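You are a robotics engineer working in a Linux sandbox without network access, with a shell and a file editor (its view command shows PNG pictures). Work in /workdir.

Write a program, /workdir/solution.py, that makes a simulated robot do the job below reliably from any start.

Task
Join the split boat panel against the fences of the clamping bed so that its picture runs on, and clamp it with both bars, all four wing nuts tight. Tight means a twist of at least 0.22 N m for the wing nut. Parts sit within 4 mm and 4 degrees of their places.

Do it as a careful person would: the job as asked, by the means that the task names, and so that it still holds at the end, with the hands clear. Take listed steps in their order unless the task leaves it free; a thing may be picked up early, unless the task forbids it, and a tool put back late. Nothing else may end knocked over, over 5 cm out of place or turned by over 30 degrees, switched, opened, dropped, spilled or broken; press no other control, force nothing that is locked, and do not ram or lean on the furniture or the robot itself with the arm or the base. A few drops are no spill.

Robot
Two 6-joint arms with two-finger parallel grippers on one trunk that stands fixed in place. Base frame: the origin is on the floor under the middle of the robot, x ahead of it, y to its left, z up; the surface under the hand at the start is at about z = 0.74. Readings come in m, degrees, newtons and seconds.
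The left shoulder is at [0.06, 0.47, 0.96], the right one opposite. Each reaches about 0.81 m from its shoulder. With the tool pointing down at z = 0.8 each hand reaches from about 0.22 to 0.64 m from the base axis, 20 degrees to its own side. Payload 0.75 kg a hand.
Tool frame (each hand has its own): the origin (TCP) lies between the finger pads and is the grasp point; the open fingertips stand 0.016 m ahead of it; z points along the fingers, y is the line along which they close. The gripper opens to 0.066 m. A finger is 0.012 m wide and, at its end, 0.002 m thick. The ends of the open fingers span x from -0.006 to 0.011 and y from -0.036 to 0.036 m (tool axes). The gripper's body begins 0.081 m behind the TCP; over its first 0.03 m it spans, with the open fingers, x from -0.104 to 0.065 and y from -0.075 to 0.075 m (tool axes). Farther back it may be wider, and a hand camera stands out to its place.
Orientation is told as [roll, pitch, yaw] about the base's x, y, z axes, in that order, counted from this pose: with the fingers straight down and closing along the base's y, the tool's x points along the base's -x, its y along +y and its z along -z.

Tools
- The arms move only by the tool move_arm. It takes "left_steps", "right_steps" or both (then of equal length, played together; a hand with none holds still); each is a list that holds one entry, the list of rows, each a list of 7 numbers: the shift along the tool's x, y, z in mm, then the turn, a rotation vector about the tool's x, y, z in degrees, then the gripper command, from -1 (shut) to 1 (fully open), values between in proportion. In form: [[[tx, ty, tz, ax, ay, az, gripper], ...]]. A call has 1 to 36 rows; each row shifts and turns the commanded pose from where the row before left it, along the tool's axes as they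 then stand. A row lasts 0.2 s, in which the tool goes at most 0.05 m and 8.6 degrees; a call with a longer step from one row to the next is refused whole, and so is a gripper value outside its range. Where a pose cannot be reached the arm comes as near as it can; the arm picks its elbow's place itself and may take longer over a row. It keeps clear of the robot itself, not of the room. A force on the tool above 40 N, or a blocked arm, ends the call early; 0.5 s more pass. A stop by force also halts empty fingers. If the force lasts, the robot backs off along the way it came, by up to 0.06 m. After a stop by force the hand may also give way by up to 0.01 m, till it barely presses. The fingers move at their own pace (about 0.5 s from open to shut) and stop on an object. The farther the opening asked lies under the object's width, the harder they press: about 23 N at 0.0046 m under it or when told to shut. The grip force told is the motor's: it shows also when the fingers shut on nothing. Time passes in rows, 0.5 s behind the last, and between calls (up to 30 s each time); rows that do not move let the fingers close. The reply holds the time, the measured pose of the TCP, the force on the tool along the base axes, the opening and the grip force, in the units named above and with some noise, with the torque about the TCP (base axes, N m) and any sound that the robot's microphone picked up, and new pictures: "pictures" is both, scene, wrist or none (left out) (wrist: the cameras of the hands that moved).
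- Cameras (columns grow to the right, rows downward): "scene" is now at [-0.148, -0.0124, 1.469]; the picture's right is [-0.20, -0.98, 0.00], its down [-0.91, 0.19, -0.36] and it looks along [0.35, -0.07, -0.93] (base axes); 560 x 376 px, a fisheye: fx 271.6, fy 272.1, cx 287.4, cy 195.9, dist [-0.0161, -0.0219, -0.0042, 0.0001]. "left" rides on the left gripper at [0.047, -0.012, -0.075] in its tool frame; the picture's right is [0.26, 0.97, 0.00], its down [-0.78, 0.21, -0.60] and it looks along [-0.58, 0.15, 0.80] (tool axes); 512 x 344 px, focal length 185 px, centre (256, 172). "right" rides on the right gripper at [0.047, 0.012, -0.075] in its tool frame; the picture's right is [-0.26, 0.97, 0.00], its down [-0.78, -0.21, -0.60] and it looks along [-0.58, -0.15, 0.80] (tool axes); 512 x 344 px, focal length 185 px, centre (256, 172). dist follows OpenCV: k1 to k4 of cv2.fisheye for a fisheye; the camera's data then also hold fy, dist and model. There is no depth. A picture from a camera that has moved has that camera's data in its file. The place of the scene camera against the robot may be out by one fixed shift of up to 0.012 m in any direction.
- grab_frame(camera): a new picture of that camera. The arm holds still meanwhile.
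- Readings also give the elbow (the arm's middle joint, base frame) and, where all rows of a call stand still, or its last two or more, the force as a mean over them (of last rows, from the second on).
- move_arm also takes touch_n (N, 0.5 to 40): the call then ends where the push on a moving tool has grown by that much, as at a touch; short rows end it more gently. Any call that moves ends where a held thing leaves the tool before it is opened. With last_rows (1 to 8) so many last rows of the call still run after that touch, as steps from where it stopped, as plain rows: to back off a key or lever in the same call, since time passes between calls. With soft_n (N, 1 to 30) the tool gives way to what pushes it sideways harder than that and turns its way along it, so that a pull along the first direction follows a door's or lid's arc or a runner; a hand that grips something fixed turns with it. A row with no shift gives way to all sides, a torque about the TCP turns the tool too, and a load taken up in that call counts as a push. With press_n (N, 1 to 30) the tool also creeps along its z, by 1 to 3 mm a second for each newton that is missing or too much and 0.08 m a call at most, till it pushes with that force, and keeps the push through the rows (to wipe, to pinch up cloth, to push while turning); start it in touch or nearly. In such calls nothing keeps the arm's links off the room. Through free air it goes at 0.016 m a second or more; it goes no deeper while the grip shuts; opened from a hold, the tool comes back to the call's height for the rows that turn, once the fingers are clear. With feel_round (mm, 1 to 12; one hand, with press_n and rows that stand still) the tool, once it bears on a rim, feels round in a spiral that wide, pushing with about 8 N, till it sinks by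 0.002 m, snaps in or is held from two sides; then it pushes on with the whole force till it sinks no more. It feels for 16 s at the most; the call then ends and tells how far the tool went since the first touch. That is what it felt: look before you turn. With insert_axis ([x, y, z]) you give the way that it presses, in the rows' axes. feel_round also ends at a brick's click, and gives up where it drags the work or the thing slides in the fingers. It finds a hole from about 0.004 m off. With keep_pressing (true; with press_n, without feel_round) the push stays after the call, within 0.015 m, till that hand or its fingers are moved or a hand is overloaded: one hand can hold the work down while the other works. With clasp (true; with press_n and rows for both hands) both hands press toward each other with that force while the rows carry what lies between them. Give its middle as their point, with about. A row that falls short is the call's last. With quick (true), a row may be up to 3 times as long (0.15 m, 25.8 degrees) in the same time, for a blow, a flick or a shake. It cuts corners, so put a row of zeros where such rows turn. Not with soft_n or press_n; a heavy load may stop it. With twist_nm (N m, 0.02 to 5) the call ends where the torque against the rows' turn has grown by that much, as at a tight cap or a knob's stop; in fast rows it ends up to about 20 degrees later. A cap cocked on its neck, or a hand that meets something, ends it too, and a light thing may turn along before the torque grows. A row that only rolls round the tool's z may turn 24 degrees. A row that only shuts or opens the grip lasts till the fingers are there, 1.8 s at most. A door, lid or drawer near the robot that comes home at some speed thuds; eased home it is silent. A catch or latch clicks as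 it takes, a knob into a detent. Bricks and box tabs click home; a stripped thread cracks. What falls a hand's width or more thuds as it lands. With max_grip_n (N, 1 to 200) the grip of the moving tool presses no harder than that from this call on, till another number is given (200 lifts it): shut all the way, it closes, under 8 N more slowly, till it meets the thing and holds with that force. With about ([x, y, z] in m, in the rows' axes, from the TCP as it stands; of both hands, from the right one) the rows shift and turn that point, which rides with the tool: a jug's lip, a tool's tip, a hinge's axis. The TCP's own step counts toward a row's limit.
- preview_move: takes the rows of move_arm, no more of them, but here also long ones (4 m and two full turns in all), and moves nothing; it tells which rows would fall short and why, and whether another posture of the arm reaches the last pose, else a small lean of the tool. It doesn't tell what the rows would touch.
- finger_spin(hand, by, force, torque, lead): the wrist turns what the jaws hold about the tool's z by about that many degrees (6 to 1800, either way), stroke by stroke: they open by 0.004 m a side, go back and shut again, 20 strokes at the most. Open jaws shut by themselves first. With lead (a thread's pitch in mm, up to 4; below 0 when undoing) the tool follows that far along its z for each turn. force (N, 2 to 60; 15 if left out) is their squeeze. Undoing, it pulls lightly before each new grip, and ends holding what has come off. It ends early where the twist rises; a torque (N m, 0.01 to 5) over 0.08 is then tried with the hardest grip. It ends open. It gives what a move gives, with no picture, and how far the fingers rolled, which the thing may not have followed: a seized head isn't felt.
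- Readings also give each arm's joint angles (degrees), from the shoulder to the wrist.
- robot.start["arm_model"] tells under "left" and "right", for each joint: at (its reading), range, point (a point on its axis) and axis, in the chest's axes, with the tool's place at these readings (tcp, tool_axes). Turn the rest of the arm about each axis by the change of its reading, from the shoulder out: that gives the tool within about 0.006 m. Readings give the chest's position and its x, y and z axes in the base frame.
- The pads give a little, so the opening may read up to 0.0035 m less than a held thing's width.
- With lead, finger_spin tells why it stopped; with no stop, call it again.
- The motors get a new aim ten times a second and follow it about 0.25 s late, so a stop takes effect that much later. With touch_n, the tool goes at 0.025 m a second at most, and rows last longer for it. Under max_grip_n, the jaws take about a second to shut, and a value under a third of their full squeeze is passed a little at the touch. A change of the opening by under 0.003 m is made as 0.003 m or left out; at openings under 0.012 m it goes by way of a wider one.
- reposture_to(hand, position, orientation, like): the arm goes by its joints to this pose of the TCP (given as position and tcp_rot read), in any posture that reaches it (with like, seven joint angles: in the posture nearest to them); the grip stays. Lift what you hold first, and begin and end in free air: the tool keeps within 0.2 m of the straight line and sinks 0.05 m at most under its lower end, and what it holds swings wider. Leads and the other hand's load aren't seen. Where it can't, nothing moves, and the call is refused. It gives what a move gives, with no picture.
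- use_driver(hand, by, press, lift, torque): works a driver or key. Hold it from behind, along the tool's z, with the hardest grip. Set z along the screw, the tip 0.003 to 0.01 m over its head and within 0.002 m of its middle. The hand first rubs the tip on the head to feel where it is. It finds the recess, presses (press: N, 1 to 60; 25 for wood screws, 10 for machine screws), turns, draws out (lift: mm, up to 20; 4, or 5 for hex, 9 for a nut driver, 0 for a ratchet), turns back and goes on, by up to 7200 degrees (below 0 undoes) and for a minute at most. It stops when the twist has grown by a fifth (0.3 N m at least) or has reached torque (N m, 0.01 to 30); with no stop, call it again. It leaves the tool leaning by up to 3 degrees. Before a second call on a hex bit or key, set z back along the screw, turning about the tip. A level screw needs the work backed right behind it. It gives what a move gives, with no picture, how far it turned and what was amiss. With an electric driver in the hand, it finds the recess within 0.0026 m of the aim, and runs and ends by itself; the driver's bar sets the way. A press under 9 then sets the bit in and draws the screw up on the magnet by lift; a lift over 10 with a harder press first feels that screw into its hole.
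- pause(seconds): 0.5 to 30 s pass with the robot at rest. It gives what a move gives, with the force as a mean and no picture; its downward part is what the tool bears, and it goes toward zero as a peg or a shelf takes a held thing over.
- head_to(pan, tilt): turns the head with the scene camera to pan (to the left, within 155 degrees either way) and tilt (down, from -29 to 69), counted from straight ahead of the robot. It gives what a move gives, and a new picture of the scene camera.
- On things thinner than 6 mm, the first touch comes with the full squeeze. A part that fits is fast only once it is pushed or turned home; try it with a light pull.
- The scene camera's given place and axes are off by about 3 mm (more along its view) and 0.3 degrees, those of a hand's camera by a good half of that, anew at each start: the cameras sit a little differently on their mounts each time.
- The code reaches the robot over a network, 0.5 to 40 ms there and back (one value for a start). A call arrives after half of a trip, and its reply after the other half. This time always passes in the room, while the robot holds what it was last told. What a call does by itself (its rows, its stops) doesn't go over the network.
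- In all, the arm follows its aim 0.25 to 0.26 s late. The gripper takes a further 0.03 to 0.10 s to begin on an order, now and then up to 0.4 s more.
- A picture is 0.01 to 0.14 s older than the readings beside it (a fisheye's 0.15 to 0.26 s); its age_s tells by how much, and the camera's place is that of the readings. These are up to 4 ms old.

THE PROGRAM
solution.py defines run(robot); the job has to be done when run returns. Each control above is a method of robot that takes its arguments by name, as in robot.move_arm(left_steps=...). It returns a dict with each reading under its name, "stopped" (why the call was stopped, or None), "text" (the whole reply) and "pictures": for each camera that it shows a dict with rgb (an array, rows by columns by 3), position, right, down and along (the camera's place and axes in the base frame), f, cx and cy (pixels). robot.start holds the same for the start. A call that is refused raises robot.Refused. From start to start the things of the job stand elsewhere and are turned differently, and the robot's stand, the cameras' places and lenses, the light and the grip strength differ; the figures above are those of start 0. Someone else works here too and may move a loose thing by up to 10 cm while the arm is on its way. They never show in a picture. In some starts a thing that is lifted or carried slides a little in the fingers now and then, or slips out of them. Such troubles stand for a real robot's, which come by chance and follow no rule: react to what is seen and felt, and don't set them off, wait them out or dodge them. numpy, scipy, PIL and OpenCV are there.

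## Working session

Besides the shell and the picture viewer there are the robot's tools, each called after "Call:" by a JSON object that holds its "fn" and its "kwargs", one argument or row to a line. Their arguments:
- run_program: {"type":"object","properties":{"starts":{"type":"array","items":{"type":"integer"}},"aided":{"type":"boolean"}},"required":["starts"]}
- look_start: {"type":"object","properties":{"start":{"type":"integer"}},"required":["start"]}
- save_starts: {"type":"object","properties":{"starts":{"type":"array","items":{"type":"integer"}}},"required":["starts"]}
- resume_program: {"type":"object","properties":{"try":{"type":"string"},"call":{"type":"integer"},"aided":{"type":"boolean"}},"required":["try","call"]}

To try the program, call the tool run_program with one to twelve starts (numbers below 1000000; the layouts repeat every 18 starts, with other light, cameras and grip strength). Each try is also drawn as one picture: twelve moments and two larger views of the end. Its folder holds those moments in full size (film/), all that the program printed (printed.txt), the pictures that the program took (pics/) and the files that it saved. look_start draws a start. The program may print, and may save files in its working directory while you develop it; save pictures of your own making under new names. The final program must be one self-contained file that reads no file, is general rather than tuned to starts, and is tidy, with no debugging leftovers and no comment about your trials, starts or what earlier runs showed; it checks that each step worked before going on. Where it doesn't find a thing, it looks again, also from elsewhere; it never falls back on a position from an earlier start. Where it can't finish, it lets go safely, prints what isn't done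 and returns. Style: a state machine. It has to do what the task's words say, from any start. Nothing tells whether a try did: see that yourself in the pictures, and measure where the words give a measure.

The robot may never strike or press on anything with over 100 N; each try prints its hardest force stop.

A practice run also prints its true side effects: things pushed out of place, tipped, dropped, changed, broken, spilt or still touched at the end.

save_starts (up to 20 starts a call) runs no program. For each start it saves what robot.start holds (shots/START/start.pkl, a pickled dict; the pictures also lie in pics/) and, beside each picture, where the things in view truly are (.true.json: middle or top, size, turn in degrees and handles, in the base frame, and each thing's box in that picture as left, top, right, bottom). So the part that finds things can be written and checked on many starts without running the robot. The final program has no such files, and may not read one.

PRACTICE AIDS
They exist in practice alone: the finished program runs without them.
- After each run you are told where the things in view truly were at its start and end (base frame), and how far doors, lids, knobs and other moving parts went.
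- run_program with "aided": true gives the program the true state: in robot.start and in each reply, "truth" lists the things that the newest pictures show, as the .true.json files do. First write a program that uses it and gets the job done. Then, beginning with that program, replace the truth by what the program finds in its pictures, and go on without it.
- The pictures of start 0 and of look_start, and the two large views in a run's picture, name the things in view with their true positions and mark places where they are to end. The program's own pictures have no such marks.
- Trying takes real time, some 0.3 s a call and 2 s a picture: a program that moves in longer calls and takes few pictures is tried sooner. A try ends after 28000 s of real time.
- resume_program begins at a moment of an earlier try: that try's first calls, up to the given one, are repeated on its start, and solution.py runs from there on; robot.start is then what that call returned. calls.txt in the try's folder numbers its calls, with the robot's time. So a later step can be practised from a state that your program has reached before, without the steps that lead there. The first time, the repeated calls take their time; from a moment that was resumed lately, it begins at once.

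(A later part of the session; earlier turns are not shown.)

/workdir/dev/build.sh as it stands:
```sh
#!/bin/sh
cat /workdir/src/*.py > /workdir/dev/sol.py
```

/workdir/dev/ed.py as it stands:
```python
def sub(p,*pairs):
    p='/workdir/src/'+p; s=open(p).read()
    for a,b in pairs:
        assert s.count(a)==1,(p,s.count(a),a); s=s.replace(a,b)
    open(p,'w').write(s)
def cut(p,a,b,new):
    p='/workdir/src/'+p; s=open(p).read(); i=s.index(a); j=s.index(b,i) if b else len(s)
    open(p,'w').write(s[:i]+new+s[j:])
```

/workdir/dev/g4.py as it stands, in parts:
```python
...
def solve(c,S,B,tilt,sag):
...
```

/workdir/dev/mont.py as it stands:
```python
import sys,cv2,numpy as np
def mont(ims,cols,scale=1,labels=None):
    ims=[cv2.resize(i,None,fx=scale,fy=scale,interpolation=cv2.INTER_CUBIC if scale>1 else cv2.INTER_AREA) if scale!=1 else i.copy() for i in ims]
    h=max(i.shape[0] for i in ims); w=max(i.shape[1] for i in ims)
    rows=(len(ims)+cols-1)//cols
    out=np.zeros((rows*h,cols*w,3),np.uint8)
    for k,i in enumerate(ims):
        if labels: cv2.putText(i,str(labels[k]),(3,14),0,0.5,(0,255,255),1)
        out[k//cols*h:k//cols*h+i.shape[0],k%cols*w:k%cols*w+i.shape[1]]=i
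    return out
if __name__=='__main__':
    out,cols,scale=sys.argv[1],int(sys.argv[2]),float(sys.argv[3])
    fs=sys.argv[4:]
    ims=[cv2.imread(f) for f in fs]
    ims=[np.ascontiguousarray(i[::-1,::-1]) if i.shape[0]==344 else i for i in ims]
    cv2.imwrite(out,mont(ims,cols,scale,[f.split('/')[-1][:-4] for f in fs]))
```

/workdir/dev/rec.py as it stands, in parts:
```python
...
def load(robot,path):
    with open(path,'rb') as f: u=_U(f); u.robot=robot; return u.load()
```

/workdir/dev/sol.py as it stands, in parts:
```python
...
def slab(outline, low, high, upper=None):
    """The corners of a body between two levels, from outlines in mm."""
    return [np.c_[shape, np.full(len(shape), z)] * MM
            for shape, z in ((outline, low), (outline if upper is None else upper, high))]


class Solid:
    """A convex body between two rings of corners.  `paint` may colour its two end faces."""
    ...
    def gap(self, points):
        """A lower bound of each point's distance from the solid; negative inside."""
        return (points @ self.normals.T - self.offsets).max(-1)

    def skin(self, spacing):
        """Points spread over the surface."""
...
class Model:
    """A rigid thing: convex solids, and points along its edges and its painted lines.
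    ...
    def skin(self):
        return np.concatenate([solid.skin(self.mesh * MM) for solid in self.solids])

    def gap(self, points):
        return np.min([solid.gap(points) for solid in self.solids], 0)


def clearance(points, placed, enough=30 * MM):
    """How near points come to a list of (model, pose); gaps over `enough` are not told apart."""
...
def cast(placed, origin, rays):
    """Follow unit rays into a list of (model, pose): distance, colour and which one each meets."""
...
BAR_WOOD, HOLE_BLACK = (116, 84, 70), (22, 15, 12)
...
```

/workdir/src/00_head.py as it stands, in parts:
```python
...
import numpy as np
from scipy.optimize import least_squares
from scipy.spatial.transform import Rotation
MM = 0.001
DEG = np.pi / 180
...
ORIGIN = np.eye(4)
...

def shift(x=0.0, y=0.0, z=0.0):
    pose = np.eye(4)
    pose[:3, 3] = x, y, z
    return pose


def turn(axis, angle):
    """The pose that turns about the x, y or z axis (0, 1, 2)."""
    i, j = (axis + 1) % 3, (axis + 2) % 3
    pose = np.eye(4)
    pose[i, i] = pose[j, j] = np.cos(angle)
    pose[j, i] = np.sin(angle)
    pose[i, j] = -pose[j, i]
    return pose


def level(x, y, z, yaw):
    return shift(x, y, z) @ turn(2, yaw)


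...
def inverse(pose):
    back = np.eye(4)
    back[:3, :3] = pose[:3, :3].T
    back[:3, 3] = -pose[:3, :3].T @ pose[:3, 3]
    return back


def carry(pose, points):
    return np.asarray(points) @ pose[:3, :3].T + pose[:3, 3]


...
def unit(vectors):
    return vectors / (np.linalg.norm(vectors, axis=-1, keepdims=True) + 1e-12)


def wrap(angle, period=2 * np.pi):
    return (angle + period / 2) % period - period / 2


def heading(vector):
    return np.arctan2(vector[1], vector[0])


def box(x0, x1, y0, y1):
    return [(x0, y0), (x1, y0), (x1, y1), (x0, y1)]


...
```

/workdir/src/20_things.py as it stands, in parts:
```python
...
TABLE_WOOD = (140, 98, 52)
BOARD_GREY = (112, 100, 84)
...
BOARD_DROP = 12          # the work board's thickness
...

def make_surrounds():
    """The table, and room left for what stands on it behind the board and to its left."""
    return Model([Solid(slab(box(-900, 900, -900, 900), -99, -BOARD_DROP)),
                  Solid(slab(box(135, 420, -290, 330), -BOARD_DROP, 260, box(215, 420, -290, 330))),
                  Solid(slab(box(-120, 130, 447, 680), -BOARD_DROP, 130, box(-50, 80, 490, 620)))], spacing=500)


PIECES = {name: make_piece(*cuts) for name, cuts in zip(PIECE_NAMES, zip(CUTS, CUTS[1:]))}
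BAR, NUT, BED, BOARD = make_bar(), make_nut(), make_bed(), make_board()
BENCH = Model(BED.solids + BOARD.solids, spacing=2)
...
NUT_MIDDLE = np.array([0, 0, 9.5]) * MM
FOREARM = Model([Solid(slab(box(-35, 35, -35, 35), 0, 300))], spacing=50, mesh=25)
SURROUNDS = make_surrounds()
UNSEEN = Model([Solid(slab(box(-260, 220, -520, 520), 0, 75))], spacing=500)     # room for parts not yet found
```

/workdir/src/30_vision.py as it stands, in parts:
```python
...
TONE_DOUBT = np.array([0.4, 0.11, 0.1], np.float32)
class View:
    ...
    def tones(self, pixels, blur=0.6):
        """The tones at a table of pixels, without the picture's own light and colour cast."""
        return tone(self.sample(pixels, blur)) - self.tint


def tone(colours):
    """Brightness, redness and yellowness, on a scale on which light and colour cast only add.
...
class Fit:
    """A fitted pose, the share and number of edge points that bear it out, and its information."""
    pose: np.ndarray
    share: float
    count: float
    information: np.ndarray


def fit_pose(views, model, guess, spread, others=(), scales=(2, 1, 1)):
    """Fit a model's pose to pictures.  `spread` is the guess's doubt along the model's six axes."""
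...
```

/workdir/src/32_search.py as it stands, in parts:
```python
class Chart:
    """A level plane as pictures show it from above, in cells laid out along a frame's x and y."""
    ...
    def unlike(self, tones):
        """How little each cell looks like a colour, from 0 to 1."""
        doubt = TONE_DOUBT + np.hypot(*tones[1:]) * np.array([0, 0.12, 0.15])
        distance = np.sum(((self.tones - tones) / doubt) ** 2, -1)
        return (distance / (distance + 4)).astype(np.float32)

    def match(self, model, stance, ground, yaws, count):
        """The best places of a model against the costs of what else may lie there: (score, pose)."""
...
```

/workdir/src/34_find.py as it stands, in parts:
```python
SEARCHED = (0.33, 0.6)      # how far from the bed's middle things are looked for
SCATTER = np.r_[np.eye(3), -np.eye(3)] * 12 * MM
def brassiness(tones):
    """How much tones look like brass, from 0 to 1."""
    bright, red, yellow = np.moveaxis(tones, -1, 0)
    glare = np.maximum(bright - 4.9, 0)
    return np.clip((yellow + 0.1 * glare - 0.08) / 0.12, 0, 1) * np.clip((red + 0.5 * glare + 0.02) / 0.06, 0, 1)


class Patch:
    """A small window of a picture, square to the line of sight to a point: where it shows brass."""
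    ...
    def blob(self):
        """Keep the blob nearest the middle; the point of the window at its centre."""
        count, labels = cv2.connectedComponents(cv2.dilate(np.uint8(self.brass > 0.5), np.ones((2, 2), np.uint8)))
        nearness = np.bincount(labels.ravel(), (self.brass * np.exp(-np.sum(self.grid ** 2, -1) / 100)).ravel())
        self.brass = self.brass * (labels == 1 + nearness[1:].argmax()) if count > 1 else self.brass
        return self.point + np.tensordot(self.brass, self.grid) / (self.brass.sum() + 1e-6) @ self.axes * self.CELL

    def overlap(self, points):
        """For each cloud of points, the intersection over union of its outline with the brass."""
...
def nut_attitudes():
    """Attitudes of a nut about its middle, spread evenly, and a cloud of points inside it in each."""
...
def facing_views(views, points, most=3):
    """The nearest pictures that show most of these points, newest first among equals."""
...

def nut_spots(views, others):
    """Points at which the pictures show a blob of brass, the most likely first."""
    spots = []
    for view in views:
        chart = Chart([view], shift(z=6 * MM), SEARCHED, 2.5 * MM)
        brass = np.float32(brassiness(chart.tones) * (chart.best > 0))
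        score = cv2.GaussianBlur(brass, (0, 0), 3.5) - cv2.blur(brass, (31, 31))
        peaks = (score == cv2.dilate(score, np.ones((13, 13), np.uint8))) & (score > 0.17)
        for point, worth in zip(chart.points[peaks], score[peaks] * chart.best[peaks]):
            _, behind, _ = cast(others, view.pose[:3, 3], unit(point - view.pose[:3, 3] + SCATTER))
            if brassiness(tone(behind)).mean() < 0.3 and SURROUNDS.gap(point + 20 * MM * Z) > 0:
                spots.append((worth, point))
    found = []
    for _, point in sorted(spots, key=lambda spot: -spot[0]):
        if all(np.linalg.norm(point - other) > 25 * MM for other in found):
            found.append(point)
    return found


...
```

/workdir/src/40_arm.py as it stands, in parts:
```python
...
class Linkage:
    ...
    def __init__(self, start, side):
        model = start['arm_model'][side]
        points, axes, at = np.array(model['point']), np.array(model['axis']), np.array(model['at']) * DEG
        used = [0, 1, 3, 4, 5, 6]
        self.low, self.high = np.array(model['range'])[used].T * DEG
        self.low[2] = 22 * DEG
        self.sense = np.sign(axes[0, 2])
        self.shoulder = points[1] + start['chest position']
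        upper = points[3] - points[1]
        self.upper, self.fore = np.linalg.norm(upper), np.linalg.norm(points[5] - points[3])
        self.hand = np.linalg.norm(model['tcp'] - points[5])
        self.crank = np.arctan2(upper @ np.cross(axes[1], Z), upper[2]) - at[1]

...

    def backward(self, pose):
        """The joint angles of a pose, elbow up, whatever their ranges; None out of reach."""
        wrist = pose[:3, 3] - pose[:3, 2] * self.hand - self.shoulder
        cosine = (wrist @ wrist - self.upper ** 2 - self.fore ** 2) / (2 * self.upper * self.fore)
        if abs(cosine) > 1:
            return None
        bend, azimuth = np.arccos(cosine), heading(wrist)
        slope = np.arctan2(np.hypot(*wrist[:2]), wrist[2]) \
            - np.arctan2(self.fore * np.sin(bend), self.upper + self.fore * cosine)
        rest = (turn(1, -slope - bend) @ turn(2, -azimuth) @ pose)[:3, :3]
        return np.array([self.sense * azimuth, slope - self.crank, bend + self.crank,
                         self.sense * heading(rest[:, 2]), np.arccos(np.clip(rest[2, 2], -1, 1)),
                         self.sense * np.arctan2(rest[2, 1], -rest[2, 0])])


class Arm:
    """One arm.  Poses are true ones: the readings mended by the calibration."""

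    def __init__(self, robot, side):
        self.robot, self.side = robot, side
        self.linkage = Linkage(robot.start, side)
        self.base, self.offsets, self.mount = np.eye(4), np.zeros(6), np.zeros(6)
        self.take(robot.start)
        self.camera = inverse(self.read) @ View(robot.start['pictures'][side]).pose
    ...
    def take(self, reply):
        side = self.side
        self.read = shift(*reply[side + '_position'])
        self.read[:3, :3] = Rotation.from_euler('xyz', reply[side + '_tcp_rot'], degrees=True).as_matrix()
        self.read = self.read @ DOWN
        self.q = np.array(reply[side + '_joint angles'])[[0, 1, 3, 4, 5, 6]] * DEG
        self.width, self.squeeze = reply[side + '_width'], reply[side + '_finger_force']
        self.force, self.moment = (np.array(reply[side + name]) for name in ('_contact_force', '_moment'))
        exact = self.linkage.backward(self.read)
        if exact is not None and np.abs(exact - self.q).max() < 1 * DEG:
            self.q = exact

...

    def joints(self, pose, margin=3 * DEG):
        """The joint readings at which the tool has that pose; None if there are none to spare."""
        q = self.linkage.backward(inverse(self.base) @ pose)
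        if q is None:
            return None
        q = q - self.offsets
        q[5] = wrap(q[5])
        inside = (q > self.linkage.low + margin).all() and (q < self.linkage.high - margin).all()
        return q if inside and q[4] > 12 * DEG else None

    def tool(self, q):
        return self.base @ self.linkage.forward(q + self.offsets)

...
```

```bash
cd /workdir/dev; ls ../runs/016_start2/pics | head -5; python3 - <<'E'
from ed import *
cut('00_head.py','def shift(','def level(','''def shift(x=0.0, y=0.0, z=0.0):
    """The pose that shifts.  Like turn and level, it makes a table of poses from a table of numbers."""
    pose = np.zeros(np.broadcast(x, y, z).shape + (4, 4)) + ORIGIN
    pose[..., 0, 3], pose[..., 1, 3], pose[..., 2, 3] = x, y, z
    return pose


def turn(axis, angle):
    """The pose that turns about the x, y or z axis (0, 1, 2)."""
    i, j = (axis + 1) % 3, (axis + 2) % 3
    pose = np.zeros(np.shape(angle) + (4, 4)) + ORIGIN
    pose[..., i, i] = pose[..., j, j] = np.cos(angle)
    pose[..., j, i] = np.sin(angle)
    pose[..., i, j] = -pose[..., j, i]
    return pose


''')
sub('00_head.py',("    return np.arctan2(vector[1], vector[0])\n","""    return np.arctan2(vector[..., 1], vector[..., 0])


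def lean_of(pose):
    \"\"\"The angle between a pose's z axis and the vertical, up or down.\"\"\"
    return np.arccos(np.minimum(np.abs(pose[..., 2, 2]), 1))


def every(*choices):
    \"\"\"All combinations of the choices, one row of numbers for each list.\"\"\"
    return np.array(list(itertools.product(*choices)), float).T
"""))
cut('40_arm.py','    def backward(','class Arm:','''    def backward(self, pose):
        """The joint angles of a pose or of a table of poses, elbow up; NaN out of reach."""
        wrist = pose[..., :3, 3] - pose[..., :3, 2] * self.hand - self.shoulder
        cosine = (np.sum(wrist ** 2, -1) - self.upper ** 2 - self.fore ** 2) / (2 * self.upper * self.fore)
        bend, azimuth = np.arccos(np.where(np.abs(cosine) < 1, cosine, np.nan)), heading(wrist)
        slope = np.arctan2(np.hypot(wrist[..., 0], wrist[..., 1]), wrist[..., 2]) \\
            - np.arctan2(self.fore * np.sin(bend), self.upper + self.fore * cosine)
        rest = turn(1, -slope - bend) @ turn(2, -azimuth) @ pose
        return np.stack([self.sense * azimuth, slope - self.crank, bend + self.crank,
                         self.sense * heading(rest[..., 2]), np.arccos(np.clip(rest[..., 2, 2], -1, 1)),
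                         self.sense * np.arctan2(rest[..., 2, 1], -rest[..., 2, 0])], -1)


''')
sub('40_arm.py',("        if exact is not None and np.abs(exact - self.q).max() < 1 * DEG:","        if np.abs(exact - self.q).max() < 1 * DEG:"),
("        self.low[2] = 22 * DEG\n","        self.low[2], self.low[4] = 22 * DEG, 9 * DEG\n"))
cut('40_arm.py','    def joints(','    def tool(','''    def reach(self, pose):
        """The joint readings at which the tool has a pose, and how far they keep inside their ranges."""
        q = wrap(self.linkage.backward(inverse(self.base) @ pose) - self.offsets)
        return q, np.nan_to_num(np.minimum(q - self.linkage.low, self.linkage.high - q).min(-1), nan=-1)

    def joints(self, pose, margin=3 * DEG):
        q, spare = self.reach(pose)
        return q if spare > margin else None

    def strain(self, poses):
        """How awkward each pose is for the arm; infinite where it is out of reach."""
        q, spare = self.reach(poses)
        cost = (lean_of(poses) / (45 * DEG)) ** 2 + 0.3 * (q[..., 3] / (60 * DEG)) ** 2 + 0.1 * (q[..., 5] / np.pi) ** 2
        cost += (np.maximum(55 * DEG - q[..., 2], 0) / (25 * DEG)) ** 2 + np.maximum(1 - spare / (15 * DEG), 0) ** 2
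        return np.where(spare > 5 * DEG, cost, np.inf)

''')
sub('32_search.py',("doubt = TONE_DOUBT + np.hypot(*tones[1:]) * np.array([0, 0.12, 0.15])","doubt = TONE_DOUBT + np.linalg.norm(tones[..., 1:], axis=-1, keepdims=True) * np.array([0, 0.12, 0.15])"))
sub('30_vision.py',("    information: np.ndarray\n","    information: np.ndarray\n    worth: float = 0.0\n"))
cut('34_find.py','def nut_spots(',None,'''def from_above(placed, points):
    """The height and the colour of what lies topmost at each point; the table where nothing does."""
    depth, colours, _ = cast(placed, 50 * Z, unit(points.reshape(-1, 3) - 50 * Z))
    heights = 50 + unit(points.reshape(-1, 3) - 50 * Z)[:, 2] * depth
    return np.maximum(heights, -BOARD_DROP * MM).reshape(points.shape[:-1]), colours.reshape(points.shape)


def unrest(model, pose, others):
    """How far a thing at that pose would float in the air or stick in the others."""
    points = np.r_[model.skin, model.skin * 0.2 + (model.low + model.high) * 0.4]
    return abs(clearance(carry(pose, points), [*others, (TABLE, ORIGIN)]))


def nut_spots(views, others):
    """Points at which the pictures show a blob of brass, the most likely first."""
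    spots = []
    for view in views:
        chart = Chart([view], shift(z=6 * MM), SEARCHED, 2.5 * MM)
        brass = np.float32(brassiness(chart.tones) * (chart.best > 0))
        score = cv2.GaussianBlur(brass, (0, 0), 3.5) - cv2.blur(brass, (31, 31))
        peaks = (score == cv2.dilate(score, np.ones((13, 13), np.uint8))) & (score > 0.15)
        for point, worth in zip(chart.points[peaks], score[peaks] * chart.best[peaks]):
            _, behind, _ = cast(others, view.pose[:3, 3], unit(point - view.pose[:3, 3] + SCATTER))
            if brassiness(tone(behind)).mean() < 0.3 and SURROUNDS.gap(point + 20 * MM * Z) > -10 * MM:
                spots.append((worth, point))
    found = []
    for _, point in sorted(spots, key=lambda spot: -spot[0]):
        if all(np.linalg.norm(point - other) > 25 * MM for other in found):
            found.append(point)
    return found


def fit_nut(views, point, others):
    """The best fit of a nut that lies near a point, whatever its attitude; None if no picture shows it."""
    views = facing_views(views, point + SCATTER)
    if not views:
        return None
    for _ in range(2):
        patches = [Patch(view, point, others) for view in views]
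        matrix = np.diag([0.01, 0.01, 0.05])
        target = matrix @ np.r_[point[:2], from_above(others, point)[0] + 10 * MM]
        for patch in patches:
            middle = patch.blob()
            across = patch.axes.T @ patch.axes * min(1, patch.brass.sum() / 60)
            matrix, target = matrix + across, target + across @ middle
        point = np.linalg.solve(matrix, target)
    attitudes, clouds = nut_attitudes()
    scores = np.mean([patch.overlap(clouds + np.float32(point)) for patch in patches], 0)
    fits = []
    while len(fits) < 5 and scores.max() > 0.25:
        k = scores.argmax()
        scores[np.sum(attitudes[:, :3, :3] * attitudes[k, :3, :3], (1, 2)) > 2.7] = 0
        fit = fit_pose(views, NUT, shift(*point) @ attitudes[k] @ shift(*-NUT_MIDDLE),
                       [4 * MM] * 3 + [0.25] * 3, others, (1.4, 1, 1))
        cloud = carry(fit.pose, clouds[0] + NUT_MIDDLE)
        likeness = np.mean([patch.overlap(cloud[None]) for patch in patches])
        fit.worth = fit.share + likeness - unrest(NUT, fit.pose, others) / (30 * MM)
        fits.append(fit)
    return max(fits, key=lambda fit: fit.worth, default=None)


def fit_long(views, model, others, faces):
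    """Fits of a piece or a bar where it may lie, rolled about its length by one of these angles."""
    chart = Chart(views, shift(z=17 * MM), SEARCHED, 3 * MM)
    colours = BOARD_GREY, TABLE_WOOD, from_above(others, chart.points)[1]
    ground = np.min([chart.unlike(tone(np.float32(colour))) for colour in colours], 0).clip(0, 0.8)
    ground[SURROUNDS.gap(chart.points) < -20 * MM] = 0
    yaws = np.arange(0, 180 if model is BAR else 360, 6) * DEG
    fits = []
    for stance in turn(0, np.array(faces) * DEG):
        for likeness, place in chart.match(model, stance, ground, yaws, 4):
            length = model.high[0]
            ends = from_above(others, carry(place, np.outer(np.linspace(-length, length, 10), X)))[0]
            back, front = ends[:5].max(), ends[5:].max()
            place[2, 3] = max(back, front) - carry(stance, model.corners)[:, 2].min()
            guess = place @ turn(1, (back - front) / (3 * length)) @ stance
            near = facing_views(views, carry(guess, model.skin[::20]), 4)
            if near and likeness > 0.08:
                fit = fit_pose(near, model, guess, [8 * MM] * 3 + [0.25, 0.06, 0.08], others, (3, 2, 1, 1))
                fit.worth = fit.share + likeness - unrest(model, fit.pose, others) / (30 * MM)
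                fits.append(fit)
    return fits
''')
cut('20_things.py','def make_surrounds','PIECES =','''def make_surrounds():
    """The table, and room left for what stands on it behind the board and to its left."""
    return Model([*TABLE.solids,
                  Solid(slab(box(135, 420, -290, 330), -BOARD_DROP, 260, box(215, 420, -290, 330))),
                  Solid(slab(box(-120, 130, 447, 680), -BOARD_DROP, 130, box(-50, 80, 490, 620)))], spacing=500)


''')
sub('20_things.py',("SURROUNDS = make_surrounds()","TABLE = Model([Solid(slab(box(-900, 900, -900, 900), -99, -BOARD_DROP))], spacing=500)\nSURROUNDS = make_surrounds()"))
E
sh build.sh; cat > s3.py <<'E'
from dbg import *
M=np.array([[1,0,0],[0,1,1.8],[0,0,1]])
def show(f):
    R=f.pose[:3,:3]; return '(%d,%d,%d|%d/%d s%.2f w%.2f)'%(*np.round(f.pose[:3,3]/MM),heading(R[:,0])/DEG,np.arccos(np.clip(R[2,2],-1,1))/DEG,f.share,f.worth)
for s in map(int,sys.argv[1:]):
    keep=pickle.load(open(f'/workdir/runs/009_start{s}/log.pkl','rb'))[2]
    V=keep['survey']+[v for _,v,_ in keep['cal']]
    for v in V: v.tint=np.float32(v.tint@np.linalg.inv(M))
    O=[(BENCH,ORIGIN)]; print('---',s); t=time.time(); W=lambda F:sorted(F,key=lambda f:-f.worth)
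    for n,(m,_) in PIECES.items():
        F=W(fit_long(V,m,O,[0])); print(n[:5],*map(show,F)); O+=[(m,f.pose) for f in F[:1]]
    F=W(fit_long(V,BAR,O,[0,90])); print('bar',*map(show,F)); t1=time.time()
    for p in nut_spots(V,O):
        f=fit_nut(V,p,O)
        if f: f.pose=f.pose@shift(z=.012); print('nut',p[:2]/MM,show(f))
    print('t',t1-t,time.time()-t1)
E
python3 s3.py 6 14 2 8 15 9
```

```text
030_right.json
030_right.png
040_right.json
040_right.png
045_right.json
--- 6
sun p (4,-285,9|0/0 s0.58 w0.77) (6,295,9|-3/0 s0.31 w0.35)
red s (-27,216,10|-8/0 s0.71 w1.00)
white (3,-205,9|0/0 s0.74 w1.03)
sprig (4,296,9|0/1 s0.73 w0.93)
bar (-155,-160,10|89/2 s0.88 w0.95) (-194,202,11|103/3 s0.46 w0.63) (-153,-159,7|89/93 s0.53 w0.45) (-196,203,1|103/95 s0.30 w0.28) (-209,262,11|103/2 s0.29 w0.26) (-211,257,6|104/92 s0.24 w0.22)
nut [ 72.5 295. ] (64,300,15|-150/95 s0.28 w0.43)
nut [-55. 410.] (-58,410,0|-14/87 s0.56 w1.30)
nut [ -90.  -407.5] (-95,-406,0|22/88 s0.65 w1.26)
nut [  12.5 -392.5] (9,-392,12|-114/83 s0.39 w0.91)
nut [ 40. 425.] (45,426,-5|-69/116 s0.66 w0.95)
nut [  -5. -415.] (6,-399,4|-134/77 s0.33 w0.78)
t 10.191756010055542 5.313604116439819
--- 14
sun p (5,-284,12|0/0 s0.67 w0.94)
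red s (14,190,10|-1/0 s0.70 w1.03)
white (6,-204,13|0/0 s0.72 w0.93)
sprig (12,270,9|-176/0 s0.84 w0.94)
bar (-184,-209,8|76/13 s0.71 w0.92) (-209,220,2|90/90 s0.49 w0.56) (-198,-265,5|76/13 s0.49 w0.47) (-189,-208,0|76/93 s0.35 w0.31) (-169,-150,11|76/82 s0.34 w0.27) (-202,-265,-4|76/89 s0.28 w0.02)
nut [ -57.5 -365. ] (-58,-364,17|-90/10 s0.38 w1.00)
nut [  2.5 385. ] (8,382,9|102/85 s0.54 w1.25)
nut [-107.5  397.5] (-108,392,9|134/89 s0.62 w1.41)
nut [ -12.5 -390. ] (-9,-394,11|-158/74 s0.44 w1.07)
nut [-50. 260.] (-48,263,19|39/106 s0.32 w0.52)
nut [-60. 285.] (-46,262,18|-149/65 s0.31 w0.45)
nut [ -67.5 -415. ] (-58,-362,16|89/3 s0.40 w0.96)
nut [ -37.5 -600. ] (-36,-634,-7|-35/107 s0.00 w0.19)
t 9.037319421768188 5.069018840789795
--- 2
sun p (102,-402,11|-82/1 s0.52 w0.76) (6,293,14|-3/4 s0.33 w0.41)
red s (5,211,10|0/0 s0.78 w1.05)
white (5,-205,10|0/0 s0.83 w1.17)
sprig (6,295,11|0/1 s0.81 w1.03)
bar (-171,276,12|97/0 s0.82 w0.96) (-181,343,13|97/0 s0.52 w0.55) (-174,276,7|97/89 s0.49 w0.55) (-153,-159,8|90/92 s0.46 w0.37) (-182,345,2|97/90 s0.33 w0.26)
nut [ -60. -365.] (-59,-365,15|-90/13 s0.42 w1.11)
nut [   0. -380.] (1,-373,3|123/92 s0.53 w1.06)
nut [ 12.5 390. ] (10,385,10|-86/102 s0.50 w1.26)
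nut [-77.5 410. ] (-75,407,1|2/68 s0.65 w1.44)
nut [ 80. 305.] (65,298,19|32/69 s0.31 w0.53)
nut [ -67.5 -407.5] (-59,-365,15|-90/12 s0.42 w1.09)
nut [ 52.5 242.5] (64,297,19|35/71 s0.38 w0.72)
t 9.990371465682983 4.795385360717773
--- 8
sun p (6,293,12|-4/3 s0.41 w0.49)
red s (5,210,10|0/0 s0.75 w1.09)
white (5,-205,11|0/0 s0.73 w1.03)
sprig
bar (-169,135,10|99/3 s0.69 w0.78) (-172,133,19|99/91 s0.41 w0.38) (-182,193,20|99/92 s0.30 w0.25) (-178,-204,21|95/109 s0.31 w0.22)
nut [ 77.5 360. ] (82,362,8|-34/104 s0.50 w1.13)
nut [-120.  -312.5] (-117,-317,10|-154/89 s0.44 w1.18)
nut [-25. 365.] (-18,367,6|159/111 s0.41 w1.04)
nut [  67.5 -345. ] (69,-340,12|-178/84 s0.60 w1.33)
nut [ 112.5 -422.5] (105,-421,12|21/113 s0.29 w0.41)
nut [  75. -425.] (92,-420,18|50/123 s0.17 w0.20)
nut [ 65. 315.] (75,298,19|58/61 s0.37 w0.47)
t 9.163617134094238 4.551189184188843
--- 15
sun p (108,-360,13|93/1 s0.56 w0.75)
red s (5,211,11|0/0 s0.76 w1.09)
white (-52,-251,10|112/0 s0.72 w1.07)
sprig (105,315,10|-17/0 s0.59 w0.71)
bar (-152,233,10|90/0 s0.60 w0.64) (-155,233,6|91/90 s0.46 w0.39)
nut [ -67.5 -395. ] (-61,-390,11|-4/89 s0.52 w1.18)
nut [-65.  367.5] (-69,362,11|152/86 s0.49 w1.21)
nut [  7.5 410. ] (6,414,-2|10/140 s0.63 w1.22)
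nut [  55. -225.] (57,-224,11|-139/97 s0.50 w1.20)
nut [175.  322.5] (159,297,29|21/53 s0.31 w0.60)
nut [ -60. -420.] (-61,-390,11|176/88 s0.50 w1.21)
nut [  -5.  -412.5] (-57,-390,13|-168/81 s0.41 w0.86)
t 9.143619060516357 5.1306657791137695
--- 9
sun p (5,-285,11|0/0 s0.70 w1.00) (65,323,2|0/13 s0.21 w0.11)
red s (5,211,8|0/0 s0.72 w1.01)
white (5,-205,11|0/0 s0.79 w1.11)
sprig (65,325,7|6/1 s0.62 w0.72)
bar (-156,-161,10|90/1 s0.93 w0.99) (-166,138,9|78/0 s0.79 w0.84) (-153,-160,7|89/91 s0.56 w0.47) (-162,137,8|78/91 s0.47 w0.45)
nut [ -10.  -357.5] (-5,-358,9|-147/104 s0.55 w1.05)
nut [-130. -365.] (-132,-361,12|-103/88 s0.62 w1.33)
nut [-70.  412.5] (-76,417,-3|53/103 s0.70 w1.46)
nut [137.5 335. ] (125,331,18|43/125 s0.28 w0.62)
nut [ 90. 425.] (93,431,-3|-2/103 s0.67 w1.37)
nut [145.  362.5] (126,331,17|42/124 s0.30 w0.64)
nut [-130.  -392.5] (-132,-362,12|-103/88 s0.63 w1.34)
t 9.186044931411743 3.0559399127960205
```

```bash
cd /workdir/dev; python3 - <<'E'
from ed import *
sub('00_head.py',("import least_squares","import least_squares, linprog"))
cut('34_find.py','def fit_long(',None,'''def rested(model, place, stance, others):
    """The poses in which a long thing would come to rest if it were let down at a level place."""
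    corners = carry(stance, model.corners)
    spots = np.c_[every(*np.linspace(corners.min(0), corners.max(0), 9).T[:2]).T, np.zeros(81)]
    heights = from_above(others, carry(place, spots))[0]
    planes = [linprog((0, middle, 1), -(spots + Z), -heights, bounds=(None, None)).x for middle in (-6 * MM, 6 * MM)]
    return [place @ shift(z=height - place[2, 3]) @ turn(1, -np.arctan(along)) @ turn(0, np.arctan(across))
            @ shift(z=-corners[:, 2].min()) @ stance for along, across, height in np.unique(np.round(planes, 3), axis=0)]


def fit_long(views, model, others, faces):
    """Fits of a piece or a bar where it may lie, rolled about its length by one of these angles."""
    chart = Chart(views, shift(z=17 * MM), SEARCHED, 3 * MM)
    colours = BOARD_GREY, TABLE_WOOD, from_above(others, chart.points)[1]
    ground = np.min([chart.unlike(tone(np.float32(colour))) for colour in colours], 0).clip(0, 0.8)
    ground[SURROUNDS.gap(chart.points) < -20 * MM] = 0
    yaws = np.arange(0, 180 if model is BAR else 360, 6) * DEG
    fits = []
    for stance in turn(0, np.array(faces) * DEG):
        for likeness, place in chart.match(model, stance, ground, yaws, 5):
            for guess in rested(model, place, stance, others) if likeness > -0.1 else ():
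                near = facing_views(views, carry(guess, model.skin[::20]), 4)
                if near:
                    fit = fit_pose(near, model, guess, [8 * MM] * 3 + [0.15, 0.05, 0.08], others, (3, 2, 1, 1))
                    fit.worth = fit.share + likeness - unrest(model, fit.pose, others) / (30 * MM)
                    fits.append(fit)
    return fits
''')
E
sh build.sh; sed -i 's/\*map(show,F))/*map(show,F[:5]))/g; s/for p in nut_spots(V,O):/for p in []:/' s3.py; python3 s3.py 6 14 2 8 15 9
```

```text
--- 6
sun p (4,-285,9|0/0 s0.58 w0.77) (-28,214,12|-14/1 s0.36 w0.38) (6,295,9|-3/0 s0.31 w0.36) (-171,-601,-1|-168/0 s0.01 w-0.00) (-211,-598,-6|-168/0 s0.01 w-0.14)
red s (-27,216,10|-8/0 s0.71 w1.00) (4,-204,11|5/1 s0.27 w0.28) (4,296,9|2/1 s0.30 w0.24) (327,-600,-2|-126/0 s0.01 w-0.03) (-330,-599,-4|150/2 s0.02 w-0.12)
white (3,-205,9|0/0 s0.74 w1.03) (6,295,9|-2/1 s0.27 w0.22) (-327,234,1|-2/4 s0.03 w0.03) (327,-600,-3|48/0 s0.04 w0.01) (-330,598,2|35/0 s0.05 w-0.07)
sprig (4,296,9|0/1 s0.73 w0.93) (-180,-602,-3|-122/0 s0.02 w0.01) (-134,-599,1|-90/2 s0.04 w-0.00) (-135,-585,-3|0/0 s0.00 w-0.02) (-117,-599,-3|-41/0 s0.00 w-0.03)
bar (-155,-160,10|89/2 s0.88 w0.95) (-190,205,7|103/12 s0.55 w0.70) (-194,202,10|103/3 s0.45 w0.63) (-153,-159,7|89/92 s0.54 w0.45) (-176,147,10|103/12 s0.33 w0.32)
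t 11.593945264816284 1.9073486328125e-06
--- 14
sun p (5,-284,12|0/0 s0.67 w0.94) (12,269,10|-174/1 s0.32 w0.34) (14,189,10|-8/0 s0.34 w0.34) (314,-600,-2|-92/1 s0.06 w0.01) (-205,-599,-4|-169/1 s0.01 w-0.10)
red s (14,190,10|-1/0 s0.70 w1.03) (12,270,9|-178/0 s0.43 w0.35) (6,-203,12|5/0 s0.29 w0.24) (325,-600,-5|-78/1 s0.04 w-0.12) (331,-602,8|-118/3 s0.05 w-0.19)
white (6,-204,13|0/0 s0.72 w0.93) (12,269,9|-171/1 s0.40 w0.36) (-325,597,-1|-143/1 s0.08 w0.08) (-329,597,-2|35/1 s0.07 w0.06) (-329,589,4|-101/2 s0.10 w-0.02)
sprig (12,270,9|-176/0 s0.83 w0.94) (-154,-602,-2|-105/1 s0.04 w0.02) (-217,-538,-1|-63/2 s0.04 w0.02) (-111,-600,-2|-23/0 s0.01 w0.01) (-156,-592,-1|-5/0 s0.00 w-0.01)
bar (-184,-209,8|76/13 s0.71 w0.92) (-209,220,2|90/90 s0.49 w0.56) (-170,-150,14|76/15 s0.49 w0.52) (-171,-151,12|76/12 s0.45 w0.51) (-211,219,2|90/6 s0.47 w0.46)
t 10.75043797492981 1.9073486328125e-06
--- 2
sun p (102,-401,10|-82/0 s0.52 w0.75) (6,293,14|-3/4 s0.33 w0.41) (6,-206,9|-1/1 s0.39 w0.38) (312,-595,-4|-92/1 s0.05 w-0.06) (317,-540,-10|-94/1 s0.09 w-0.23)
red s (5,211,10|0/0 s0.78 w1.05) (4,-207,12|-6/3 s0.40 w0.45) (5,295,10|0/2 s0.37 w0.40) (-332,-601,0|143/2 s0.04 w0.02) (-328,-600,-3|-54/1 s0.04 w-0.04)
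white (5,-205,10|0/0 s0.83 w1.17) (6,293,14|-2/3 s0.33 w0.33) (327,-600,-1|-138/0 s0.04 w0.01) (-331,-601,0|-51/2 s0.06 w-0.02) (326,-599,-6|48/0 s0.05 w-0.12)
sprig (6,295,11|0/1 s0.81 w1.03) (-28,-585,-2|0/0 s0.02 w0.01) (-114,-585,-2|0/0 s0.01 w0.01) (313,-519,-4|86/3 s0.11 w-0.00) (-172,-585,2|0/0 s0.02 w-0.09)
bar (-171,276,12|97/0 s0.82 w0.96) (-156,-160,11|90/2 s0.76 w0.79) (-181,342,13|97/1 s0.52 w0.56) (-174,276,7|97/89 s0.49 w0.55) (-163,219,12|97/0 s0.52 w0.49)
t 10.529929161071777 2.384185791015625e-06
--- 8
sun p (6,293,12|-4/3 s0.41 w0.49) (5,-206,11|-1/1 s0.36 w0.35) (249,-600,-1|-167/0 s0.05 w0.05) (314,-569,-4|-91/0 s0.04 w-0.08) (-214,-600,-5|-167/0 s0.00 w-0.13)
red s (5,210,10|0/0 s0.76 w1.09) (5,-204,10|5/1 s0.33 w0.34) (326,-599,-5|-125/0 s0.02 w-0.08) (326,-599,-5|36/1 s0.02 w-0.13) (321,-602,-7|-85/3 s0.05 w-0.21)
white (5,-205,11|0/0 s0.73 w1.03) (-322,267,-2|-37/0 s0.02 w0.08) (-328,204,3|26/7 s0.04 w0.08) (-318,341,2|2/1 s0.04 w0.05) (-318,434,-5|0/2 s0.04 w-0.02)
sprig (310,-515,-1|89/1 s0.09 w0.07) (-167,-565,-2|-36/0 s0.02 w0.02) (-201,-537,-2|-59/0 s0.02 w0.01) (-172,-603,0|-117/0 s0.02 w-0.03) (-117,-598,-7|-53/2 s0.02 w-0.19)
bar (-177,-203,11|95/0 s0.85 w0.89) (-177,-203,11|95/0 s0.82 w0.86) (-169,135,10|99/3 s0.69 w0.78) (-182,-143,11|95/0 s0.65 w0.62) (-172,133,16|99/90 s0.44 w0.54)
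t 11.048322439193726 2.384185791015625e-06
--- 15
sun p (108,-360,13|93/1 s0.57 w0.75) (-52,-251,11|110/1 s0.35 w0.37) (146,-480,3|-67/5 s0.09 w0.04) (-222,-599,-4|-168/0 s0.00 w-0.06) (104,317,1|-24/9 s0.18 w-0.12)
red s (5,211,11|0/0 s0.76 w1.09) (-53,-251,10|118/0 s0.29 w0.31) (-330,597,-3|-138/0 s0.05 w0.01) (-329,597,-4|53/0 s0.09 w-0.01) (327,-600,-1|-119/0 s0.00 w-0.02)
white (-52,-251,10|112/0 s0.72 w1.07) (328,-601,0|-138/1 s0.03 w-0.02) (327,-599,-4|41/0 s0.04 w-0.02) (-90,-600,-1|-18/0 s0.00 w-0.02) (-224,-598,-5|-162/1 s0.01 w-0.13)
sprig (105,315,10|-17/2 s0.57 w0.66) (-120,-585,-3|0/0 s0.00 w-0.01) (-116,-600,-3|-42/0 s0.01 w-0.02) (-75,-584,-3|0/0 s0.00 w-0.03) (-208,-585,1|0/1 s0.01 w-0.06)
bar (-156,-160,12|89/1 s0.87 w0.83) (-152,233,10|90/0 s0.60 w0.65) (-155,233,6|91/90 s0.46 w0.39) (-154,-160,7|90/90 s0.54 w0.36) (-156,171,19|90/90 s0.38 w0.20)
t 10.757163286209106 2.6226043701171875e-06
--- 9
sun p (5,-285,11|0/0 s0.70 w1.00) (5,-205,12|-1/0 s0.40 w0.44) (65,323,3|0/10 s0.21 w0.12) (5,211,9|-6/5 s0.20 w0.10) (-165,-601,-1|-167/0 s0.01 w-0.00)
red s (5,211,8|0/0 s0.72 w1.01) (7,-205,15|2/5 s0.26 w0.16) (65,324,8|4/3 s0.24 w0.13) (324,-602,-2|36/3 s0.05 w-0.02) (325,-601,-3|-127/1 s0.04 w-0.05)
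white (5,-205,11|0/0 s0.79 w1.11) (295,-406,0|11/1 s0.11 w0.13) (319,-402,0|-174/2 s0.07 w0.08) (331,-376,0|-130/4 s0.08 w0.05) (304,-406,-4|54/2 s0.13 w0.02)
sprig (65,325,7|6/1 s0.62 w0.72) (-209,-543,-3|-55/0 s0.02 w-0.01) (-144,-585,-3|0/0 s0.00 w-0.01) (-209,-585,-3|0/0 s0.01 w-0.01) (-272,-523,-6|-76/3 s0.04 w-0.18)
bar (-156,-161,10|90/1 s0.93 w0.99) (-166,138,9|78/0 s0.79 w0.84) (-178,74,11|78/1 s0.47 w0.51) (-179,74,9|78/2 s0.50 w0.49) (-162,137,8|78/91 s0.51 w0.49)
t 11.347743511199951 2.86102294921875e-06
```

```bash
cd /workdir/dev; cat > s7.py <<'E'
from dbg import *
M=np.array([[1,0,0],[0,1,1.8],[0,0,1]])
B={6:[(-155,-160,90),(-190,205,103)],14:[(-184,-209,76),(-209,220,90)],2:[(-171,276,97),(-155,-160,90)],8:[(-177,-203,95),(-169,135,99)],15:[(-155,-160,90),(-153,233,90)],9:[(-155,-160,90),(-166,138,78)]}
print(tone(np.float32(BAR_WOOD)),tone(np.float32(TABLE_WOOD)),tone(np.float32(BOARD_GREY)))
for s,bars in B.items():
    keep=pickle.load(open(f'/workdir/runs/009_start{s}/log.pkl','rb'))[2]
    V=keep['survey']+[v for _,v,_ in keep['cal']]
    for v in V: v.tint=np.float32(v.tint@np.linalg.inv(M))
    ch=Chart(V,shift(z=.017),SEARCHED,.003)
    for x,y,a in bars:
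        L=carry(inverse(level(x*MM,y*MM,0,a*DEG)),ch.points); k=(abs(L[...,0])<.1)&(abs(L[...,1])<.007)
        print(s,np.percentile(ch.tones[k],[15,50,85],axis=0).T.ravel())
    k=(abs(ch.points[...,0]+.21)<.02)&(abs(ch.points[...,1])<.05); print('   table',np.median(ch.tones[k],0))
E
python3 s7.py
```

```text
[ 4.63  0.34 -0.31] [4.65 0.38 0.  ] [ 4.72  0.12 -0.01]
6 [ 4.62  4.69  4.81  0.16  0.2   0.23 -0.21 -0.17 -0.15]
6 [ 4.59  4.72  4.83  0.22  0.25  0.3  -0.27 -0.24 -0.22]
   table [ 4.8   0.28 -0.04]
14 [ 4.36  4.42  4.52  0.23  0.27  0.31 -0.25 -0.23 -0.21]
14 [ 4.62  4.69  4.72  0.15  0.17  0.2  -0.2  -0.18 -0.16]
   table [ 4.75  0.3  -0.07]
2 [ 4.67  4.7   4.73  0.23  0.25  0.28 -0.25 -0.22 -0.21]
2 [ 4.62  4.67  4.74  0.15  0.18  0.21 -0.2  -0.17 -0.14]
   table [ 4.81  0.29 -0.06]
8 [ 4.62  4.67  4.76  0.15  0.18  0.21 -0.2  -0.17 -0.15]
8 [ 4.67  4.78  4.84  0.22  0.25  0.27 -0.24 -0.22 -0.19]
   table [ 4.8   0.29 -0.07]
15 [ 4.69  4.73  4.77  0.13  0.16  0.2  -0.18 -0.15 -0.13]
15 [ 4.69  4.76  4.88  0.19  0.24  0.27 -0.23 -0.21 -0.17]
   table [ 4.74  0.29 -0.07]
9 [ 4.29  4.59  4.7   0.16  0.2   0.26 -0.21 -0.18 -0.15]
9 [ 4.66  4.77  4.82  0.21  0.24  0.26 -0.23 -0.21 -0.18]
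   table [ 4.83  0.3  -0.06]
```

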